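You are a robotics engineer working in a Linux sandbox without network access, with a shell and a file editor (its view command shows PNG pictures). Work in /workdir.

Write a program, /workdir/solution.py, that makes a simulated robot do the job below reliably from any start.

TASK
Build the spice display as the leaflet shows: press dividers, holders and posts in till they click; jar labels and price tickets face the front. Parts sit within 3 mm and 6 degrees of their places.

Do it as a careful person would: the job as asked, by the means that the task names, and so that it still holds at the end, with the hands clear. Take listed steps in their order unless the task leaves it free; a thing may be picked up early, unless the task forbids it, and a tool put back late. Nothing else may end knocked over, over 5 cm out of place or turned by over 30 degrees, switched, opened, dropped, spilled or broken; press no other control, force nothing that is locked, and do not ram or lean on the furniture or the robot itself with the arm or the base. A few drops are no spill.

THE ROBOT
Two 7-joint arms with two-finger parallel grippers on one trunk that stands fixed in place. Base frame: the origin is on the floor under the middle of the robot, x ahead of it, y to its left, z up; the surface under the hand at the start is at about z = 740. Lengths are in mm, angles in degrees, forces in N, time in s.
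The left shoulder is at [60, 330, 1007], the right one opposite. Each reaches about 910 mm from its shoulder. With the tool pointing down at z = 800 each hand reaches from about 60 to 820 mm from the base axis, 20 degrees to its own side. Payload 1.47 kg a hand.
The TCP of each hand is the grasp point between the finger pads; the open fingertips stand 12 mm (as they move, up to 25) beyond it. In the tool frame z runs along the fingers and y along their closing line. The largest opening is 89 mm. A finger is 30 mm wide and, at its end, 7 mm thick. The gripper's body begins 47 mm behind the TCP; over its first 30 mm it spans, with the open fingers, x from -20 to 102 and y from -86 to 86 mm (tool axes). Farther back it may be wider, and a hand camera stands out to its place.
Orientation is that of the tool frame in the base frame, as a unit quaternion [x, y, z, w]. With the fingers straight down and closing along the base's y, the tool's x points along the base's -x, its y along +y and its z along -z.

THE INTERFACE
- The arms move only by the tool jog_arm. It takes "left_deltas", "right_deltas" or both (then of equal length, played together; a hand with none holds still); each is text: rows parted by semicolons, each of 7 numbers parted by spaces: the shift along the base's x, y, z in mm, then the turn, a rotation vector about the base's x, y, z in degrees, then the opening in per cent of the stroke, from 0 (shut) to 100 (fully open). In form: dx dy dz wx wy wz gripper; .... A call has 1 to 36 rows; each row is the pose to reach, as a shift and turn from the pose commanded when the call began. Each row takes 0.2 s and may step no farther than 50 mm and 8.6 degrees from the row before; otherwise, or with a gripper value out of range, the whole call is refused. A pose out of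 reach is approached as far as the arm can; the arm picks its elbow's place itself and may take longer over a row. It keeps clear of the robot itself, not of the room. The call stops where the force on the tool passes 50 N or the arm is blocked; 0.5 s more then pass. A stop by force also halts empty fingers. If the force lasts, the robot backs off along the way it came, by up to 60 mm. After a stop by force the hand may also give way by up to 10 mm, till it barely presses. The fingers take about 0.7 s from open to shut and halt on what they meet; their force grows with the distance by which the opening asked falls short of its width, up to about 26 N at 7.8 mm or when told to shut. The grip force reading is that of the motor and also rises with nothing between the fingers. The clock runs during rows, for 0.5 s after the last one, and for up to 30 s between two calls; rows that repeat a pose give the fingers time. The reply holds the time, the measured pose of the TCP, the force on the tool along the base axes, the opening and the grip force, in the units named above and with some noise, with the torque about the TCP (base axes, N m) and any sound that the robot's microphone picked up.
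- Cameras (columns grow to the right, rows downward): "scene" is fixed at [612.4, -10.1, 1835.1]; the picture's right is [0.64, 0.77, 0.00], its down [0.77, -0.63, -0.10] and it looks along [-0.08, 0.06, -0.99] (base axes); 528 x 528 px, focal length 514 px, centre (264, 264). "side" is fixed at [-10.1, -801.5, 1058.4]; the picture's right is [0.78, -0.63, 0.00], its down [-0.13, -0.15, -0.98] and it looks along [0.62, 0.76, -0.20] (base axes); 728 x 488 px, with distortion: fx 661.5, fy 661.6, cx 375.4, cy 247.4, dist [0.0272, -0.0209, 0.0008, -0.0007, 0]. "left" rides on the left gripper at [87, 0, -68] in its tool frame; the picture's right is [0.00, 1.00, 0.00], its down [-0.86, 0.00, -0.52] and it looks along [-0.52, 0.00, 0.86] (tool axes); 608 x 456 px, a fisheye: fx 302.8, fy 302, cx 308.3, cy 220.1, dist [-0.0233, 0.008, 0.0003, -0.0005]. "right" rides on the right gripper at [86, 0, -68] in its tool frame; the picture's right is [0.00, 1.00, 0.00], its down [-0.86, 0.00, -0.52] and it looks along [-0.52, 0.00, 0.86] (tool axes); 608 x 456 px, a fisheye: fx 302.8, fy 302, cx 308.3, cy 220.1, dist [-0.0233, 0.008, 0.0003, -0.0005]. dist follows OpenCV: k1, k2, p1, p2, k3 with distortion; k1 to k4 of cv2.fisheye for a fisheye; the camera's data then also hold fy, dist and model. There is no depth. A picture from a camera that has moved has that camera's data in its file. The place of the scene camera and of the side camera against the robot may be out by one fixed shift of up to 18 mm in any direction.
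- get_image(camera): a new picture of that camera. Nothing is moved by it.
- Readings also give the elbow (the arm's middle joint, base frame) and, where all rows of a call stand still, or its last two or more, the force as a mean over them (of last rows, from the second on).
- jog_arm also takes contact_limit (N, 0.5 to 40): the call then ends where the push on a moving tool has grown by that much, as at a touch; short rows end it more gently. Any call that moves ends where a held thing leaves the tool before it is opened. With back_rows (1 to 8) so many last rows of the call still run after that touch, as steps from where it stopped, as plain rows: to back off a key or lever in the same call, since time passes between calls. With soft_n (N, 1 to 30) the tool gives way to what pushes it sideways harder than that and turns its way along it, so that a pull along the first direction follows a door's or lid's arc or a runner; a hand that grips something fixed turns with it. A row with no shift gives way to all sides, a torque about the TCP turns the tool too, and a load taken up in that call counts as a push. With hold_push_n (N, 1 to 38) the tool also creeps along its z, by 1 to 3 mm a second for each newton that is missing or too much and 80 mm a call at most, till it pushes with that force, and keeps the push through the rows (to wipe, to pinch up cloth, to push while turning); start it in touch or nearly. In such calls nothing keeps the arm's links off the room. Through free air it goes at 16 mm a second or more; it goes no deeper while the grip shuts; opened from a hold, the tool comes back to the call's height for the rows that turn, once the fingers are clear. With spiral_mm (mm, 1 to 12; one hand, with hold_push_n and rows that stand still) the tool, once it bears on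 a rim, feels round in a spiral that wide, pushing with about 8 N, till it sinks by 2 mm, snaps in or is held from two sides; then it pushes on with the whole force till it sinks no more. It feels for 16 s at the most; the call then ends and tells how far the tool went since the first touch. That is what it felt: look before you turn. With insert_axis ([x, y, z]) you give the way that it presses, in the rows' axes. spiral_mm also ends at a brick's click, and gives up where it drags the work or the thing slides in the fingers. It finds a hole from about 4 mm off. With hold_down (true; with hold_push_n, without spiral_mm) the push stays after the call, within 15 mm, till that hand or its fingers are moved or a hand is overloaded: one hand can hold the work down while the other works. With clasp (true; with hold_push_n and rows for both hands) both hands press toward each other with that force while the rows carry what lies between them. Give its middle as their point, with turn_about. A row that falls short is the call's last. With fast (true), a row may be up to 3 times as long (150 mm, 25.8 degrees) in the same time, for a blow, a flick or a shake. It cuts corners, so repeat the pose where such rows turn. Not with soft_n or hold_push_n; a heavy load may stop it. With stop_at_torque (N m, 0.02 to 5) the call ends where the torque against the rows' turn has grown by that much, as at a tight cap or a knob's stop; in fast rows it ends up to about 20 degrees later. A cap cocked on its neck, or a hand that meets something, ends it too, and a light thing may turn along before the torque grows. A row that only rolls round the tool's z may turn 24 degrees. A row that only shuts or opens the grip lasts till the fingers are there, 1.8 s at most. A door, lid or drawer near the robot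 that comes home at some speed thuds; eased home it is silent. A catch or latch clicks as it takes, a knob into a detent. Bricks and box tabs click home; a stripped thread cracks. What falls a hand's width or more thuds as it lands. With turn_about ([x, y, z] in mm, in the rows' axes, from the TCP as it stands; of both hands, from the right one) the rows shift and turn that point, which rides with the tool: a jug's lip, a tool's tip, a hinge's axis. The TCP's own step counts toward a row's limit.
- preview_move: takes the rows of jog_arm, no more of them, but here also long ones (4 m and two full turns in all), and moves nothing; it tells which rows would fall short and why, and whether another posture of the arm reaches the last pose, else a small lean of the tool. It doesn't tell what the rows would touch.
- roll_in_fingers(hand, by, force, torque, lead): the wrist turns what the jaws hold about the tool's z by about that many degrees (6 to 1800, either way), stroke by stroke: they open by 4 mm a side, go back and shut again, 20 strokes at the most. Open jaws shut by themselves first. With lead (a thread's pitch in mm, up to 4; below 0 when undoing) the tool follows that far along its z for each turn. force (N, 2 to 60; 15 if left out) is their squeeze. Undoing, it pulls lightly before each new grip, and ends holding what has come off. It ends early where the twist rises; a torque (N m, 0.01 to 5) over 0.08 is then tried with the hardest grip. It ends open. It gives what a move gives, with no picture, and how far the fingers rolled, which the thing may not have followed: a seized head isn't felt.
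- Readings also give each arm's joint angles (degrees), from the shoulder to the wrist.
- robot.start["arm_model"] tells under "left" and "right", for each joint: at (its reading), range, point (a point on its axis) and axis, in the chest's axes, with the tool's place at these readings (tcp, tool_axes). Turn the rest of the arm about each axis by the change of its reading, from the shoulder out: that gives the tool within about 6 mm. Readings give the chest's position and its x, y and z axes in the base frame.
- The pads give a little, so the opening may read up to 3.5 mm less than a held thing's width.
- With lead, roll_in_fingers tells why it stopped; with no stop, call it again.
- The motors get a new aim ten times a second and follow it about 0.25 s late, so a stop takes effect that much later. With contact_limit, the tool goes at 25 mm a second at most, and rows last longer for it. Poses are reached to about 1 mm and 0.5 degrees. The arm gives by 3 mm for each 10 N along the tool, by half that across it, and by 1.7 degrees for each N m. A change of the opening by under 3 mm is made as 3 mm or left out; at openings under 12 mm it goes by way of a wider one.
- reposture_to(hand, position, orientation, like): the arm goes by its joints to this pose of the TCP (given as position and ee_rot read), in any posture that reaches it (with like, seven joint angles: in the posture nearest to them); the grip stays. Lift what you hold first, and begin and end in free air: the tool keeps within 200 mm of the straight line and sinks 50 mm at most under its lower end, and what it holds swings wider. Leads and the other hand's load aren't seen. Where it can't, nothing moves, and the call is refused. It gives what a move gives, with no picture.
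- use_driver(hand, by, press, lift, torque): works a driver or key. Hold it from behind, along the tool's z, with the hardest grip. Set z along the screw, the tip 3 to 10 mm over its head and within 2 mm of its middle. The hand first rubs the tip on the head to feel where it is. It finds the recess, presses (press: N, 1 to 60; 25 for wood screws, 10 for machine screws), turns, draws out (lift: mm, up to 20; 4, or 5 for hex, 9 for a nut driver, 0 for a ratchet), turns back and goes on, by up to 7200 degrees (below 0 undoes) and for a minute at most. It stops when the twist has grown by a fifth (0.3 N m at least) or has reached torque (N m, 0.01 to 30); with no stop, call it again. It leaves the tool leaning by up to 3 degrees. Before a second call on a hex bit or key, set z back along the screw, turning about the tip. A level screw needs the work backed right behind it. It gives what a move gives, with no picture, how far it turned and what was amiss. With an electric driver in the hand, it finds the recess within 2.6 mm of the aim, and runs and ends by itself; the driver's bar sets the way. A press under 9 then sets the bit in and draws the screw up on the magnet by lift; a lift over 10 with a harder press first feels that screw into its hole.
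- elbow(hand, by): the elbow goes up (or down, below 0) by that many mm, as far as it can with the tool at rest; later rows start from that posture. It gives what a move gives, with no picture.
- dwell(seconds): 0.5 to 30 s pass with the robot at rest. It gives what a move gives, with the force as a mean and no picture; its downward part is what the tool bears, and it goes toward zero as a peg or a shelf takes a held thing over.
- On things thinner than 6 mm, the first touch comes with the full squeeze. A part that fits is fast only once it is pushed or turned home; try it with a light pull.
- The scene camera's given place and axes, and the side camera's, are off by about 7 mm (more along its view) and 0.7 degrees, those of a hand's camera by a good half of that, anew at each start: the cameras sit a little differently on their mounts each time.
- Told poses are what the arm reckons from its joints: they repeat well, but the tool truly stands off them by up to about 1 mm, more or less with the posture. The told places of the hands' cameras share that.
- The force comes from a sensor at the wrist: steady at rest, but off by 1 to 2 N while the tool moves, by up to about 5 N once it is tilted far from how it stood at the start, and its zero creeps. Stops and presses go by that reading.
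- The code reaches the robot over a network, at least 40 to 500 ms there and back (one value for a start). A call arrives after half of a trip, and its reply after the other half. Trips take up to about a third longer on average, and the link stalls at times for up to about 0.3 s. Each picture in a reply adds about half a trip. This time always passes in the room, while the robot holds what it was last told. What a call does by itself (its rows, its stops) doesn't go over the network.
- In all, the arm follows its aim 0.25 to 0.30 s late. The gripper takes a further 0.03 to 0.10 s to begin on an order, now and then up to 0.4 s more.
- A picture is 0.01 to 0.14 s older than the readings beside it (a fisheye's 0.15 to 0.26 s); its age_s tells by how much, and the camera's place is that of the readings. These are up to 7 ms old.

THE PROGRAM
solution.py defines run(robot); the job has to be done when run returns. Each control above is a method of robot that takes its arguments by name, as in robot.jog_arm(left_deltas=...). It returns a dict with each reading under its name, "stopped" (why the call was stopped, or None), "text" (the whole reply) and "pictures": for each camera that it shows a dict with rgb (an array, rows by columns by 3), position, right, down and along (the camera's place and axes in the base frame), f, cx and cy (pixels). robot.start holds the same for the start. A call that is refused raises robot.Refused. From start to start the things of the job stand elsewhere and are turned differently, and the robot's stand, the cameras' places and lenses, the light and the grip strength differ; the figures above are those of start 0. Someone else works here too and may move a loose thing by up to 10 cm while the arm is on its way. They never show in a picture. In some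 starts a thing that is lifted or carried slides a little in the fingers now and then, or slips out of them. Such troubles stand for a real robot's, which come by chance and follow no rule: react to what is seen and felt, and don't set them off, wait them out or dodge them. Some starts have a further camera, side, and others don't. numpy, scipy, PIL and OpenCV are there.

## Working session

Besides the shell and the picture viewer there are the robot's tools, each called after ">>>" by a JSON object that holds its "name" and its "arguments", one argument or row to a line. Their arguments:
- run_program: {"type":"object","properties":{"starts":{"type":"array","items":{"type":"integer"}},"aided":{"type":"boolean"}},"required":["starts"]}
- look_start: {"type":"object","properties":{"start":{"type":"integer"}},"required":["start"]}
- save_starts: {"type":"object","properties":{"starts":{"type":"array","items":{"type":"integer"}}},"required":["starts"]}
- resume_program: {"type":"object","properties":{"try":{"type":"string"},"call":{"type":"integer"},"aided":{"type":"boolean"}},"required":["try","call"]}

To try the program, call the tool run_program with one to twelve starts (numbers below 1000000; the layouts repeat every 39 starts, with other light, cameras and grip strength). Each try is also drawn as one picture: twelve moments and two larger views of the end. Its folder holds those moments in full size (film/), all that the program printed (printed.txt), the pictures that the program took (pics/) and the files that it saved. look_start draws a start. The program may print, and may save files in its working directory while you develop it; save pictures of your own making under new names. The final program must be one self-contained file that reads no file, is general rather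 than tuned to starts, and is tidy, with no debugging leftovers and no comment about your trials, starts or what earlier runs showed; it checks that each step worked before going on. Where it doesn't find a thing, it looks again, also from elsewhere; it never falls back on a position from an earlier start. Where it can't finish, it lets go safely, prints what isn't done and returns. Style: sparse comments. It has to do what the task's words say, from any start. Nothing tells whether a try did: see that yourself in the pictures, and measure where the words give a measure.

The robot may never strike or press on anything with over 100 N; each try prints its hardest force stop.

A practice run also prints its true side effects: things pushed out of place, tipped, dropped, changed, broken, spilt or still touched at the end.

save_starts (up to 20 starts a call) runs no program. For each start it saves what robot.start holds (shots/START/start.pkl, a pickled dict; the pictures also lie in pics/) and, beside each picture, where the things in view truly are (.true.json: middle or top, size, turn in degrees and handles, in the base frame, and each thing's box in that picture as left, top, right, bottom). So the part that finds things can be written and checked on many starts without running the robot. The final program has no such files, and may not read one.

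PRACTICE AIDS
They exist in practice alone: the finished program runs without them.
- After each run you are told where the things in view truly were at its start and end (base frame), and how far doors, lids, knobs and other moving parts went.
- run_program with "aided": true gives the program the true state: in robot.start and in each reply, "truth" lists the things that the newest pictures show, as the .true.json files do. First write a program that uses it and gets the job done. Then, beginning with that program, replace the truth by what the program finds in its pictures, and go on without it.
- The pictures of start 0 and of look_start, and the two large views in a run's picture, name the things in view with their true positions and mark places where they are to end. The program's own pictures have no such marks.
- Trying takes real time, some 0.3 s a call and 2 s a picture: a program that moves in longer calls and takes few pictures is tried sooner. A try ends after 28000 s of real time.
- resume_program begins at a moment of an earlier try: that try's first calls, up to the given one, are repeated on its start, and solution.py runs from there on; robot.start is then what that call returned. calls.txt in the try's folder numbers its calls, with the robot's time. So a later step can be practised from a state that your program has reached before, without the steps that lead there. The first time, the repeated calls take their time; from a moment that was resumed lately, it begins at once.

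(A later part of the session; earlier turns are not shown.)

```bash
cd /workdir; grep -v "^  #\|^fit\|^sight" runs/010_start13/log.txt | cut -c1-170 | head -90; grep -n "" runs/010_start13/log.txt | awk -F: '/plan divider/{f=1} f' | cut -c1-210 | head -70
```

```text
calibrated [ 3.06 -3.05 -1.14  0.16  0.21 -0.22 -1.98 -6.23 -1.58  0.03  0.01  0.3 ] [14, 16, 14, 14, 14, 14, 14, 14, 16, 14] 0.08
lanes [93.  2.  0.  0. 86.  0.  0.  0. 94.]
print red jar (597.4 440.7 752.0 y-20.8 t0.1) 10.55
found red jar (597.4 440.7 752.0 y-20.8 t0.1) 1.05
print red jar (698.5 360.7 751.8 y19.3 t0.2) 4.5
found red jar (698.5 360.7 751.8 y19.3 t0.2) 0.97
print yellow jar (598.0 360.2 751.8 y25.9 t0.3) 0.77
found yellow jar (598.0 360.2 751.8 y25.9 t0.3) 1.05
print yellow jar (698.3 279.7 751.5 y-95.5 t0.2) 0.13
found yellow jar (698.3 279.7 751.5 y-95.5 t0.2) 1.0
print green jar (597.9 280.0 751.8 y-14.7 t0.1) 0.44
found green jar (597.9 280.0 751.8 y-14.7 t0.1) 1.0
print green jar (698.0 440.9 752.1 y-5.9 t0.2) 4.48
found green jar (698.0 440.9 752.1 y-5.9 t0.2) 1.0
print sign (664.9 -240.0 751.3 y-0.2 t0.8) 13.34
found sign (664.9 -240.0 751.3 y-0.2 t0.8) 1.17
print red ticket (497.7 280.2 752.0 y0.7 t0.1) 12.83
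found red ticket (497.7 280.2 752.0 y0.7 t0.1) 1.01
print green ticket (497.5 360.5 751.8 y-0.0 t0.0) 11.52
found green ticket (497.5 360.5 751.8 y-0.0 t0.0) 1.11
print yellow ticket (500.0 443.1 751.8 y-0.5 t0.3) 0.0
found yellow ticket (500.0 443.1 751.8 y-0.5 t0.3) 1.04
layout 
red jar (597.4 440.7 752.0 y-20.8 t0.1) 
red jar (698.5 360.7 751.8 y19.3 t0.2) 
yellow jar (598.0 360.2 751.8 y25.9 t0.3) 
yellow jar (698.3 279.7 751.5 y-95.5 t0.2) 
green jar (597.9 280.0 751.8 y-14.7 t0.1) 
green jar (698.0 440.9 752.1 y-5.9 t0.2) 
sign (664.9 -240.0 751.3 y-0.2 t0.8) 
divider (517.8 -161.8 751.9 y0.0 t0.2) 
divider (517.8 -213.8 752.1 y-0.0 t0.1) 
divider (517.5 -265.5 752.2 y-0.3 t0.0) 
divider (517.5 -317.5 751.9 y-0.4 t0.1) 
post (715.7 -180.3 761.8 y-0.2 t0.1) 
post (715.4 -299.9 761.8 y-0.2 t0.1) 
holder (612.9 -158.3 751.8 y0.0 t0.1) 
holder (612.7 -240.2 751.8 y-0.3 t0.1) 
holder (612.1 -321.8 752.1 y-0.2 t0.1) 
red ticket (497.7 280.2 752.0 y0.7 t0.1) 
yellow ticket (500.0 443.1 751.8 y-0.5 t0.3) 
green ticket (497.5 360.5 751.8 y-0.0 t0.0) 
base (617.7 60.1 757.8 y-0.1 t0.0) 
zone (602.1 70.6 758.0 y0.0 t0.0) 
parts mat (597.4 -240.2 751.8 y-0.2 t0.0) 
jar mat (597.3 360.3 751.8 y-0.0 t0.0) 
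leaflet (785.1 158.3 739.8 y-0.0 t0.0)
plan divider (517.8 -161.8 751.9 y0.0 t0.2) 0.91 right (514.0 -161.9 796.4 y-180 t15) 31 right (606.0 147.2 802.3 y180 t15) 21
align 0 (615.2 148.0 782.5 y-1.4 t3.8) 8.44 4.03 True 1
align 1 (609.9 147.3 771.6 y-0.0 t0.6) 0.73 0.6 True 1
seat divider False (613.3 149.3 766.8 y0.1 t1.0) (609.8 147.1 757.8 y-0.1 t0.0)
align 0 (615.5 146.9 777.4 y0.4 t0.2) 6.35 0.52 True 1
align 1 (610.7 147.9 771.5 y0.2 t0.6) 1.38 0.65 True 1
seat divider False (610.9 145.8 764.6 y-0.1 t0.5) (609.8 147.1 757.8 y-0.1 t0.0)
align 0 (611.8 147.2 779.9 y-0.0 t1.7) 2.5 1.68 True 1
align 1 (609.6 146.6 772.0 y-0.1 t0.9) 1.09 0.86 True 1
seat divider False (613.5 149.4 765.4 y-0.1 t1.0) (609.8 147.1 757.8 y-0.1 t0.0)
align 0 (611.2 147.4 779.5 y-0.0 t1.9) 2.46 1.92 True 1
align 1 (609.3 147.3 770.8 y0.1 t0.4) 1.52 0.47 True 1
seat divider False (609.1 144.4 764.8 y-0.1 t0.4) (609.8 147.1 757.8 y-0.1 t0.0)
TROUBLE the divider would not go in
plan divider (608.4 144.0 775.0 y-0.1 t0.3) 1.15 right (583.0 144.0 816.1 y-180 t23) None right (584.3 147.3 798.8 y-180 t24) 21
align 0 (610.9 146.6 778.4 y-0.4 t0.9) 2.57 0.97 True 1
align 1 (611.2 147.3 772.3 y-0.5 t0.3) 1.62 0.55 True 1
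seat divider False (612.3 149.8 763.8 y0.1 t0.6) (609.8 147.1 757.8 y-0.1 t0.0)
align 0 (609.2 147.2 780.1 y-0.2 t1.9) 2.1 1.93 True 1
align 1 (610.8 147.5 771.8 y-0.1 t0.8) 1.27 0.83 True 1
seat divider False (613.4 145.7 763.9 y0.7 t0.7) (609.8 147.1 757.8 y-0.1 t0.0)
align 0 (608.3 146.9 782.0 y-0.3 t1.1) 3.5 1.13 True 1
align 1 (609.6 146.7 772.2 y0.5 t0.6) 1.27 0.82 True 1
seat divider False (613.7 150.3 765.8 y-0.7 t1.6) (609.8 147.1 757.8 y-0.1 t0.0)
align 0 (608.0 147.3 778.4 y0.1 t0.7) 2.76 0.67 True 1
align 1 (610.1 148.0 770.0 y0.1 t0.4) 2.33 0.45 True 1
align 2 (610.1 147.0 771.4 y0.1 t0.4) 0.8 0.42 True 1
seat divider False (613.1 144.2 762.3 y-0.6 t0.7) (609.8 147.1 757.8 y-0.1 t0.0)
TROUBLE the divider would not go in
plan divider (612.5 143.4 773.1 y-0.6 t0.1) 1.68 right (583.9 143.8 813.7 y180 t29) None right (581.4 147.3 798.4 y-180 t28) 21
align 0 (612.7 148.0 780.5 y-0.3 t1.5) 3.6 1.49 True 1
align 1 (610.3 147.4 772.1 y0.4 t0.3) 1.02 0.61 True 1
seat divider False (612.5 150.1 762.4 y-0.7 t1.6) (609.8 147.1 757.8 y-0.1 t0.0)
align 0 (608.8 147.1 779.5 y-0.4 t0.4) 1.15 0.53 True 1
seat divider False (610.0 145.8 761.3 y0.2 t0.8) (609.8 147.1 757.8 y-0.1 t0.0)
align 0 (608.8 146.7 780.9 y0.1 t0.2) 1.7 0.31 True 1
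seat divider False (613.4 150.4 762.5 y-0.4 t1.4) (609.8 147.1 757.8 y-0.1 t0.0)
align 0 (608.1 147.9 783.1 y-0.4 t1.6) 5.14 1.64 True 1
align 1 (610.3 147.6 771.4 y0.1 t0.1) 0.78 0.18 True 1
seat divider False (610.8 144.3 765.1 y0.5 t0.6) (609.8 147.1 757.8 y-0.1 t0.0)
TROUBLE the divider would not go in
plan divider (609.3 143.2 772.1 y0.4 t0.3) 1.58 right (581.3 142.6 808.7 y-178 t28) None right (581.9 146.6 794.5 y-179 t28) 21
align 0 (607.9 147.1 780.1 y0.5 t1.9) 2.78 1.97 True 1
409:plan divider (517.8 -161.8 751.9 y0.0 t0.2) 0.91 right (514.0 -161.9 796.4 y-180 t15) 31 right (606.0 147.2 802.3 y180 t15) 21
410:  #90 t220 jog r (500.1 -400.3 1017.1 y180 t0) F[-0.5 -0.1  0.1] g30.8 q[5, -7, -14, 116, -1, 70, -8]   
411:  #91 t222 jog r (513.6 -161.9 849.7 y-180 t15) F[-0.5 -0.1  0.1] g30.8 q[18, 6, 3, 136, -13, 25, 32]   
412:  #92 t224 jog r (514.6 -162.7 849.5 y-180 t15) F[-0.6 -0.1  0.3] g30.8 q[18, 6, 3, 136, -13, 25, 32]   
413:  #93 view 21 right eye [ 589. -163.  938.]
414:fit divider (517.8 -161.8 751.9 y0.0 t0.2) (517.7 -161.7 751.9 y-0.3 t0.8) 0.8 660.21 [21]
415:sight divider (517.7 -161.7 751.9 y-0.3 t0.8) 0.8 660.21 0.51 0.11706407 0.96
416:  #94 t225 jog r (514.4 -162.5 849.4 y-180 t15) F[-0.5 -0.2  0.2] g30.8 q[18, 6, 3, 136, -13, 25, 32]   
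417:  #95 t226 jog r (513.7 -162.4 849.5 y180 t15) F[-0.4  0.1  0.1] g30.8 q[18, 5, 3, 137, -13, 24, 32]   
418:  #96 t227 jog r (514.2 -163.5 849.2 y-180 t15) F[-0.3 -0.1  0.2] g30.8 q[18, 6, 3, 137, -12, 24, 31]   
419:  #97 t228 jog r (514.2 -163.5 849.2 y179 t15) F[-0.4 -0.4  0.1] g30.8 q[18, 5, 3, 137, -11, 24, 31]   
420:  #98 t231 jog r (513.1 -161.6 796.5 y179 t15) F[-0.3 -0.2  0.3] g30.8 q[19, 13, 1, 138, -16, 16, 35] {'contact_limit': 7}  
421:  #99 t233 jog r (513.1 -161.9 796.5 y180 t15) F[-0.1 -0.8  0.2] g4.8 q[19, 13, 0, 138, -17, 15, 36]   
422:  #100 t235 jog r (513.2 -162.5 808.5 y180 t15) F[-0.3 -0.2 -0.1] g4.8 q[19, 11, 1, 138, -15, 17, 35] {'contact_limit': 25}  
423:  #101 t237 jog r (513.8 -161.4 839.1 y180 t15) F[-0.2 -0.1 -0.3] g4.8 q[18, 7, 3, 137, -12, 22, 32]   
424:  #102 t240 jog r (604.7 147.1 838.4 y180 t15) F[-0.6 -0.3  0.1] g4.8 q[41, 52, 5, 65, -18, 54, 53]   
425:  #103 t241 jog r (605.0 147.0 823.6 y-180 t16) F[-0.3 -0.2  0. ] g4.8 q[41, 52, 5, 66, -18, 51, 54]   
426:  #104 t242 jog r (605.1 148.4 824.9 y180 t15) F[-0.1 -0.4 -0.4] g4.8 q[41, 53, 5, 65, -18, 53, 54]   
427:  #105 t244 jog r (605.2 147.2 824.4 y-180 t15) F[-0.5 -0.2 -0.1] g4.8 q[41, 52, 5, 67, -18, 51, 53]   
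428:  #106 t245 jog r (605.2 147.3 824.6 y180 t15) F[-0.2 -0.1 -0.2] g4.8 q[41, 53, 5, 65, -18, 52, 54]   
429:  #107 view 22 right eye [679. 146. 913.]
430:fit base (617.7 60.1 757.8 y-0.1 t0.0) (617.5 59.6 759.1 y-0.1 t0.0) 0.71 1676.43 [22]
431:fit divider (609.7 146.8 780.0 y-0.3 t0.3) (615.2 148.0 782.5 y-1.4 t3.8) 0.82 431.77 [22]
432:align 0 (615.2 148.0 782.5 y-1.4 t3.8) 8.44 4.03 True 1
433:  #108 t247 jog r (597.0 146.7 813.2 y-179 t19) F[-0.1 -0.2  0.1] g4.8 q[43, 50, 3, 72, -21, 46, 57]   
434:  #109 view 23 right eye [665. 148. 906.]
435:fit base (617.7 60.1 757.8 y-0.1 t0.0) (616.8 59.4 758.8 y-0.1 t0.0) 0.75 1493.65 [23]
436:fit divider (609.6 147.1 771.8 y-0.1 t0.1) (609.9 147.3 771.6 y-0.0 t0.6) 0.72 437.98 [23]
437:align 1 (609.9 147.3 771.6 y-0.0 t0.6) 0.73 0.6 True 1
438:  #110 t249 jog r (596.3 147.4 811.6 y-179 t19) F[-0.7  0.5  2.5] g4.8 q[44, 50, 2, 73, -22, 45, 58]   
439:  #111 t250 jog r (596.8 147.0 811.3 y-180 t19) F[-0.7  0.   4.2] g4.8 q[43, 50, 2, 72, -21, 46, 58]   
440:  #112 t252 jog r (596.4 147.3 811.5 y-179 t19) F[-1.   0.8  5.4] g4.8 q[43, 50, 2, 73, -22, 45, 57]   
441:  #113 t253 dwe r (596.4 147.2 811.5 y-179 t19) F[-1.   0.8  5.3] g4.8 q[43, 50, 2, 73, -22, 45, 57] {'seconds': 0.5}  
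442:  #114 t257 jog r (598.2 147.1 808.1 y-179 t20) F[-0.9 -0.5  1.5] g4.8 q[44, 50, 1, 74, -22, 44, 58] {'contact_limit': 22} stopped in row 16 (right hand): the force on the tool changed by as much as was ask
443:  #115 t258 dwe r (598.5 147.4 808.1 y-179 t20) F[-0.6 -0.4  0.7] g4.8 q[44, 50, 1, 73, -22, 44, 58] {'seconds': 0.5}  
444:  #116 t259 jog r (598.9 147.8 808.1 y-179 t20) F[-0.5 -0.4  2.9] g4.8 q[44, 50, 2, 73, -22, 44, 58]   
445:  #117 t260 dwe r (598.9 147.8 808.1 y-179 t20) F[-0.4 -0.2  2.8] g4.8 q[44, 50, 2, 73, -22, 44, 58] {'seconds': 0.5}  
446:  #118 t261 jog r (599.3 148.3 808.1 y-179 t20) F[-0.2  0.4  4.3] g4.8 q[44, 51, 2, 73, -22, 44, 58]   
447:  #119 t262 dwe r (599.3 148.5 808.0 y-179 t20) F[-0.5  0.3  4.2] g4.8 q[44, 51, 2, 73, -22, 44, 58] {'seconds': 0.5}  
448:seat divider False (613.3 149.3 766.8 y0.1 t1.0) (609.8 147.1 757.8 y-0.1 t0.0)
449:  #120 t264 jog r (598.9 147.1 812.9 y-179 t20) F[-0.2  0.1 -0.2] g4.8 q[44, 50, 2, 73, -22, 44, 58]   
450:  #121 t265 jog r (597.2 147.1 821.9 y-179 t19) F[-0.4  0.  -0.3] g4.8 q[43, 50, 2, 72, -21, 46, 57]   
451:  #122 t266 jog r (595.8 146.5 821.7 y-180 t19) F[-0.1  0.  -0.1] g4.8 q[44, 49, 2, 73, -21, 46, 58]   
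452:  #123 t267 jog r (596.4 146.9 820.8 y-179 t19) F[-0.3  0.  -0.1] g4.8 q[43, 49, 2, 73, -21, 46, 57]   
453:  #124 view 24 right eye [664. 149. 914.]
454:fit base (617.7 60.1 757.8 y-0.1 t0.0) (616.7 59.9 758.3 y-0.1 t0.0) 0.77 1678.89 [24]
455:fit divider (609.5 147.5 779.3 y0.2 t0.2) (615.5 146.9 777.4 y0.4 t0.2) 0.75 482.03 [24]
456:align 0 (615.5 146.9 777.4 y0.4 t0.2) 6.35 0.52 True 1
457:  #125 t270 jog r (591.3 147.0 816.0 y-180 t19) F[-0.2  0.  -0.2] g4.8 q[44, 49, 2, 74, -21, 46, 58]   
458:  #126 t271 jog r (590.6 146.8 814.8 y-180 t19) F[-0.2  0.  -0.6] g4.8 q[44, 49, 2, 74, -21, 46, 58]   
459:  #127 t272 jog r (590.6 147.9 814.9 y-179 t19) F[-0.3 -0.1 -0.4] g4.8 q[44, 50, 2, 74, -22, 46, 58]   
460:  #128 view 25 right eye [658. 151. 908.]
461:fit base (617.7 60.1 757.8 y-0.1 t0.0) (617.3 59.6 758.9 y-0.1 t0.0) 0.75 1695.08 [25]
462:fit divider (609.7 147.5 771.5 y0.3 t0.4) (610.7 147.9 771.5 y0.2 t0.6) 0.7 448.82 [25]
463:align 1 (610.7 147.9 771.5 y0.2 t0.6) 1.38 0.65 True 1
464:  #129 t274 jog r (589.7 146.7 812.7 y-180 t19) F[ 0.   0.2 -0.1] g4.8 q[44, 49, 2, 74, -21, 45, 58]   
465:  #130 t275 jog r (590.1 146.3 811.7 y-179 t19) F[-0.5  0.  -0.3] g4.8 q[44, 49, 2, 75, -22, 44, 58]   
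466:  #131 t276 jog r (589.2 147.5 812.6 y-179 t19) F[-0.3  0.1  0. ] g4.8 q[44, 49, 2, 75, -22, 45, 58]   
467:  #132 t277 dwe r (589.1 147.4 812.4 y-179 t19) F[-0.4  0.1 -0.1] g4.8 q[44, 49, 2, 75, -22, 45, 58] {'seconds': 0.5}  
468:  #133 t295 jog r (591.7 145.7 807.7 y-179 t20) F[-0.7 -0.2  7.5] g4.8 q[44, 49, 1, 75, -22, 43, 58] {'hold_push_n': 26, 'spiral_mm': 3, 'insert_axis': [0, 0, -1]}  ['the right tool went since the first tou
469:  #134 t296 dwe r (590.8 145.5 807.5 y-179 t20) F[0.5 0.2 7.4] g4.8 q[45, 49, 1, 76, -22, 43, 58] {'seconds': 0.5}  
470:  #135 t297 jog r (590.2 145.6 807.7 y-179 t20) F[-1.3 -0.9  7.2] g4.8 q[45, 49, 1, 76, -22, 43, 59]   
471:  #136 t298 dwe r (590.1 145.6 807.7 y-179 t20) F[-0.8 -0.5  6.4] g4.8 q[45, 49, 1, 76, -22, 43, 58] {'seconds': 0.5}  
472:  #137 t299 jog r (590.1 145.5 807.7 y-179 t20) F[-0.2  0.1  4.7] g4.8 q[44, 49, 1, 76, -22, 43, 58]   
473:  #138 t301 dwe r (590.1 145.5 807.7 y-179 t20) F[-0.2  0.1  4.7] g4.8 q[44, 49, 1, 76, -22, 43, 58] {'seconds': 0.5}  
474:  #139 t302 jog r (590.2 145.4 807.7 y-179 t20) F[0.8 0.7 3.4] g4.8 q[44, 49, 1, 76, -22, 43, 58]   
475:  #140 t303 dwe r (590.2 145.4 807.7 y-179 t20) F[0.6 0.7 3.4] g4.8 q[44, 49, 1, 76, -22, 43, 58] {'seconds': 0.5}  
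476:seat divider False (610.9 145.8 764.6 y-0.1 t0.5) (609.8 147.1 757.8 y-0.1 t0.0)
477:  #141 t305 jog r (588.8 144.6 816.8 y-179 t19) F[-0.4 -0.2 -0.4] g4.8 q[44, 48, 1, 76, -21, 44, 58]   
478:  #142 t306 jog r (589.2 146.8 823.3 y-179 t19) F[-0.2  0.1 -0.2] g4.8 q[44, 48, 1, 75, -21, 46, 58]   
```

```bash
cd /workdir && ls -l --time-style=full-iso runs/010_start13 | awk '{print $7,$9}' | sed -n '1,12p;20,30p;60,200p' | cut -c1-8,19- | tr '\n' ' '; echo; for d in runs/009*; do echo $d $(ls -l --time-style=full-iso $d/v000.pkl $d/film.png | awk '{print substr($7,1,8)}') $(tail -1 $d/calls.txt | cut -c1-50) $(cat $d/printed.txt); done; head -c 600 runs/010_start13/calls.txt; grep -h "first touch" runs/010_start13/log.txt | cut -c130-420 | head -4
```

```text
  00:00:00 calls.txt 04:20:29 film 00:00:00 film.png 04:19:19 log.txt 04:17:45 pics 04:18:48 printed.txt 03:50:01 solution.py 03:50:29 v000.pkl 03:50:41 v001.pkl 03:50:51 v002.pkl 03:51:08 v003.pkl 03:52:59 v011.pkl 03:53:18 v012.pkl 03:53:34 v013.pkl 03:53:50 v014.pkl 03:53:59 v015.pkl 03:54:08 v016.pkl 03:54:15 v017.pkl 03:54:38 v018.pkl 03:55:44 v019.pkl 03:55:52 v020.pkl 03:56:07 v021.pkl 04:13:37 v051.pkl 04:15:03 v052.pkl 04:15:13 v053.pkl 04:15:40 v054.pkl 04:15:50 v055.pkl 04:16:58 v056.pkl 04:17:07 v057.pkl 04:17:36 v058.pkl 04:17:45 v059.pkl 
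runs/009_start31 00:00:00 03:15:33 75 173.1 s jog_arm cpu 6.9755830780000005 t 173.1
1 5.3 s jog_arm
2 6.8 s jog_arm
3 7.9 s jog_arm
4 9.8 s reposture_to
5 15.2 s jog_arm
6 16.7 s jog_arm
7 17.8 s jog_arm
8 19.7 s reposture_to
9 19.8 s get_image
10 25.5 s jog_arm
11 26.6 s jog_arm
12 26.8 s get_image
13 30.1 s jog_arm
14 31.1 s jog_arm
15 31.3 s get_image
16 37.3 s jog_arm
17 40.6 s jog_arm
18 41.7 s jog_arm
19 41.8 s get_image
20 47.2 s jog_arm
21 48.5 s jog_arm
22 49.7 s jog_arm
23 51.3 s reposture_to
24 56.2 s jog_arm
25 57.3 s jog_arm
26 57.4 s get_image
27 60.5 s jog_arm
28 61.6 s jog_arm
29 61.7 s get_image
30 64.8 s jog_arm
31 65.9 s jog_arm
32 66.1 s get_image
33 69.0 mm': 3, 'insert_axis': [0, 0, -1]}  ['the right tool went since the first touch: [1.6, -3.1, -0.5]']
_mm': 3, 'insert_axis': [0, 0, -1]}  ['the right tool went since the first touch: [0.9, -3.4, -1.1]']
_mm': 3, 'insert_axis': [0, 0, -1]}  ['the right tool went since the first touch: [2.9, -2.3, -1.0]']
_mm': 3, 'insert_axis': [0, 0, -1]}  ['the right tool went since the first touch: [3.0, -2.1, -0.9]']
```

```bash
cd /workdir; wc -l src/*.py dev/*.py; ls
```

```text
   272 src/a_shapes.py
   154 src/b_vision.py
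   210 src/b_vision2.py
   194 src/b_vision3.py
   351 src/c_arms.py
   179 src/d_plan.py
   193 src/e_look.py
   248 src/f_job.py
    37 dev/ba1.py
    36 dev/ba2.py
    14 dev/build.py
    48 dev/cam.py
    23 dev/fake.py
     9 dev/g1.py
    62 dev/hooks.py
    24 dev/kin.py
    12 dev/layouts.py
    30 dev/leaf.py
    10 dev/lst.py
    16 dev/m1.py
     4 dev/m2.py
    18 dev/mk9.py
    16 dev/mk9b.py
    22 dev/mont.py
    55 dev/off.py
    32 dev/rb.py
  1863 dev/sol.py
     9 dev/t_kin.py
    24 dev/t_plan.py
     8 dev/top.py
    25 dev/v.py
    24 dev/x_survey.py
  4222 total
dev
pics
runs
shots
solution.py
src
start0
view
```

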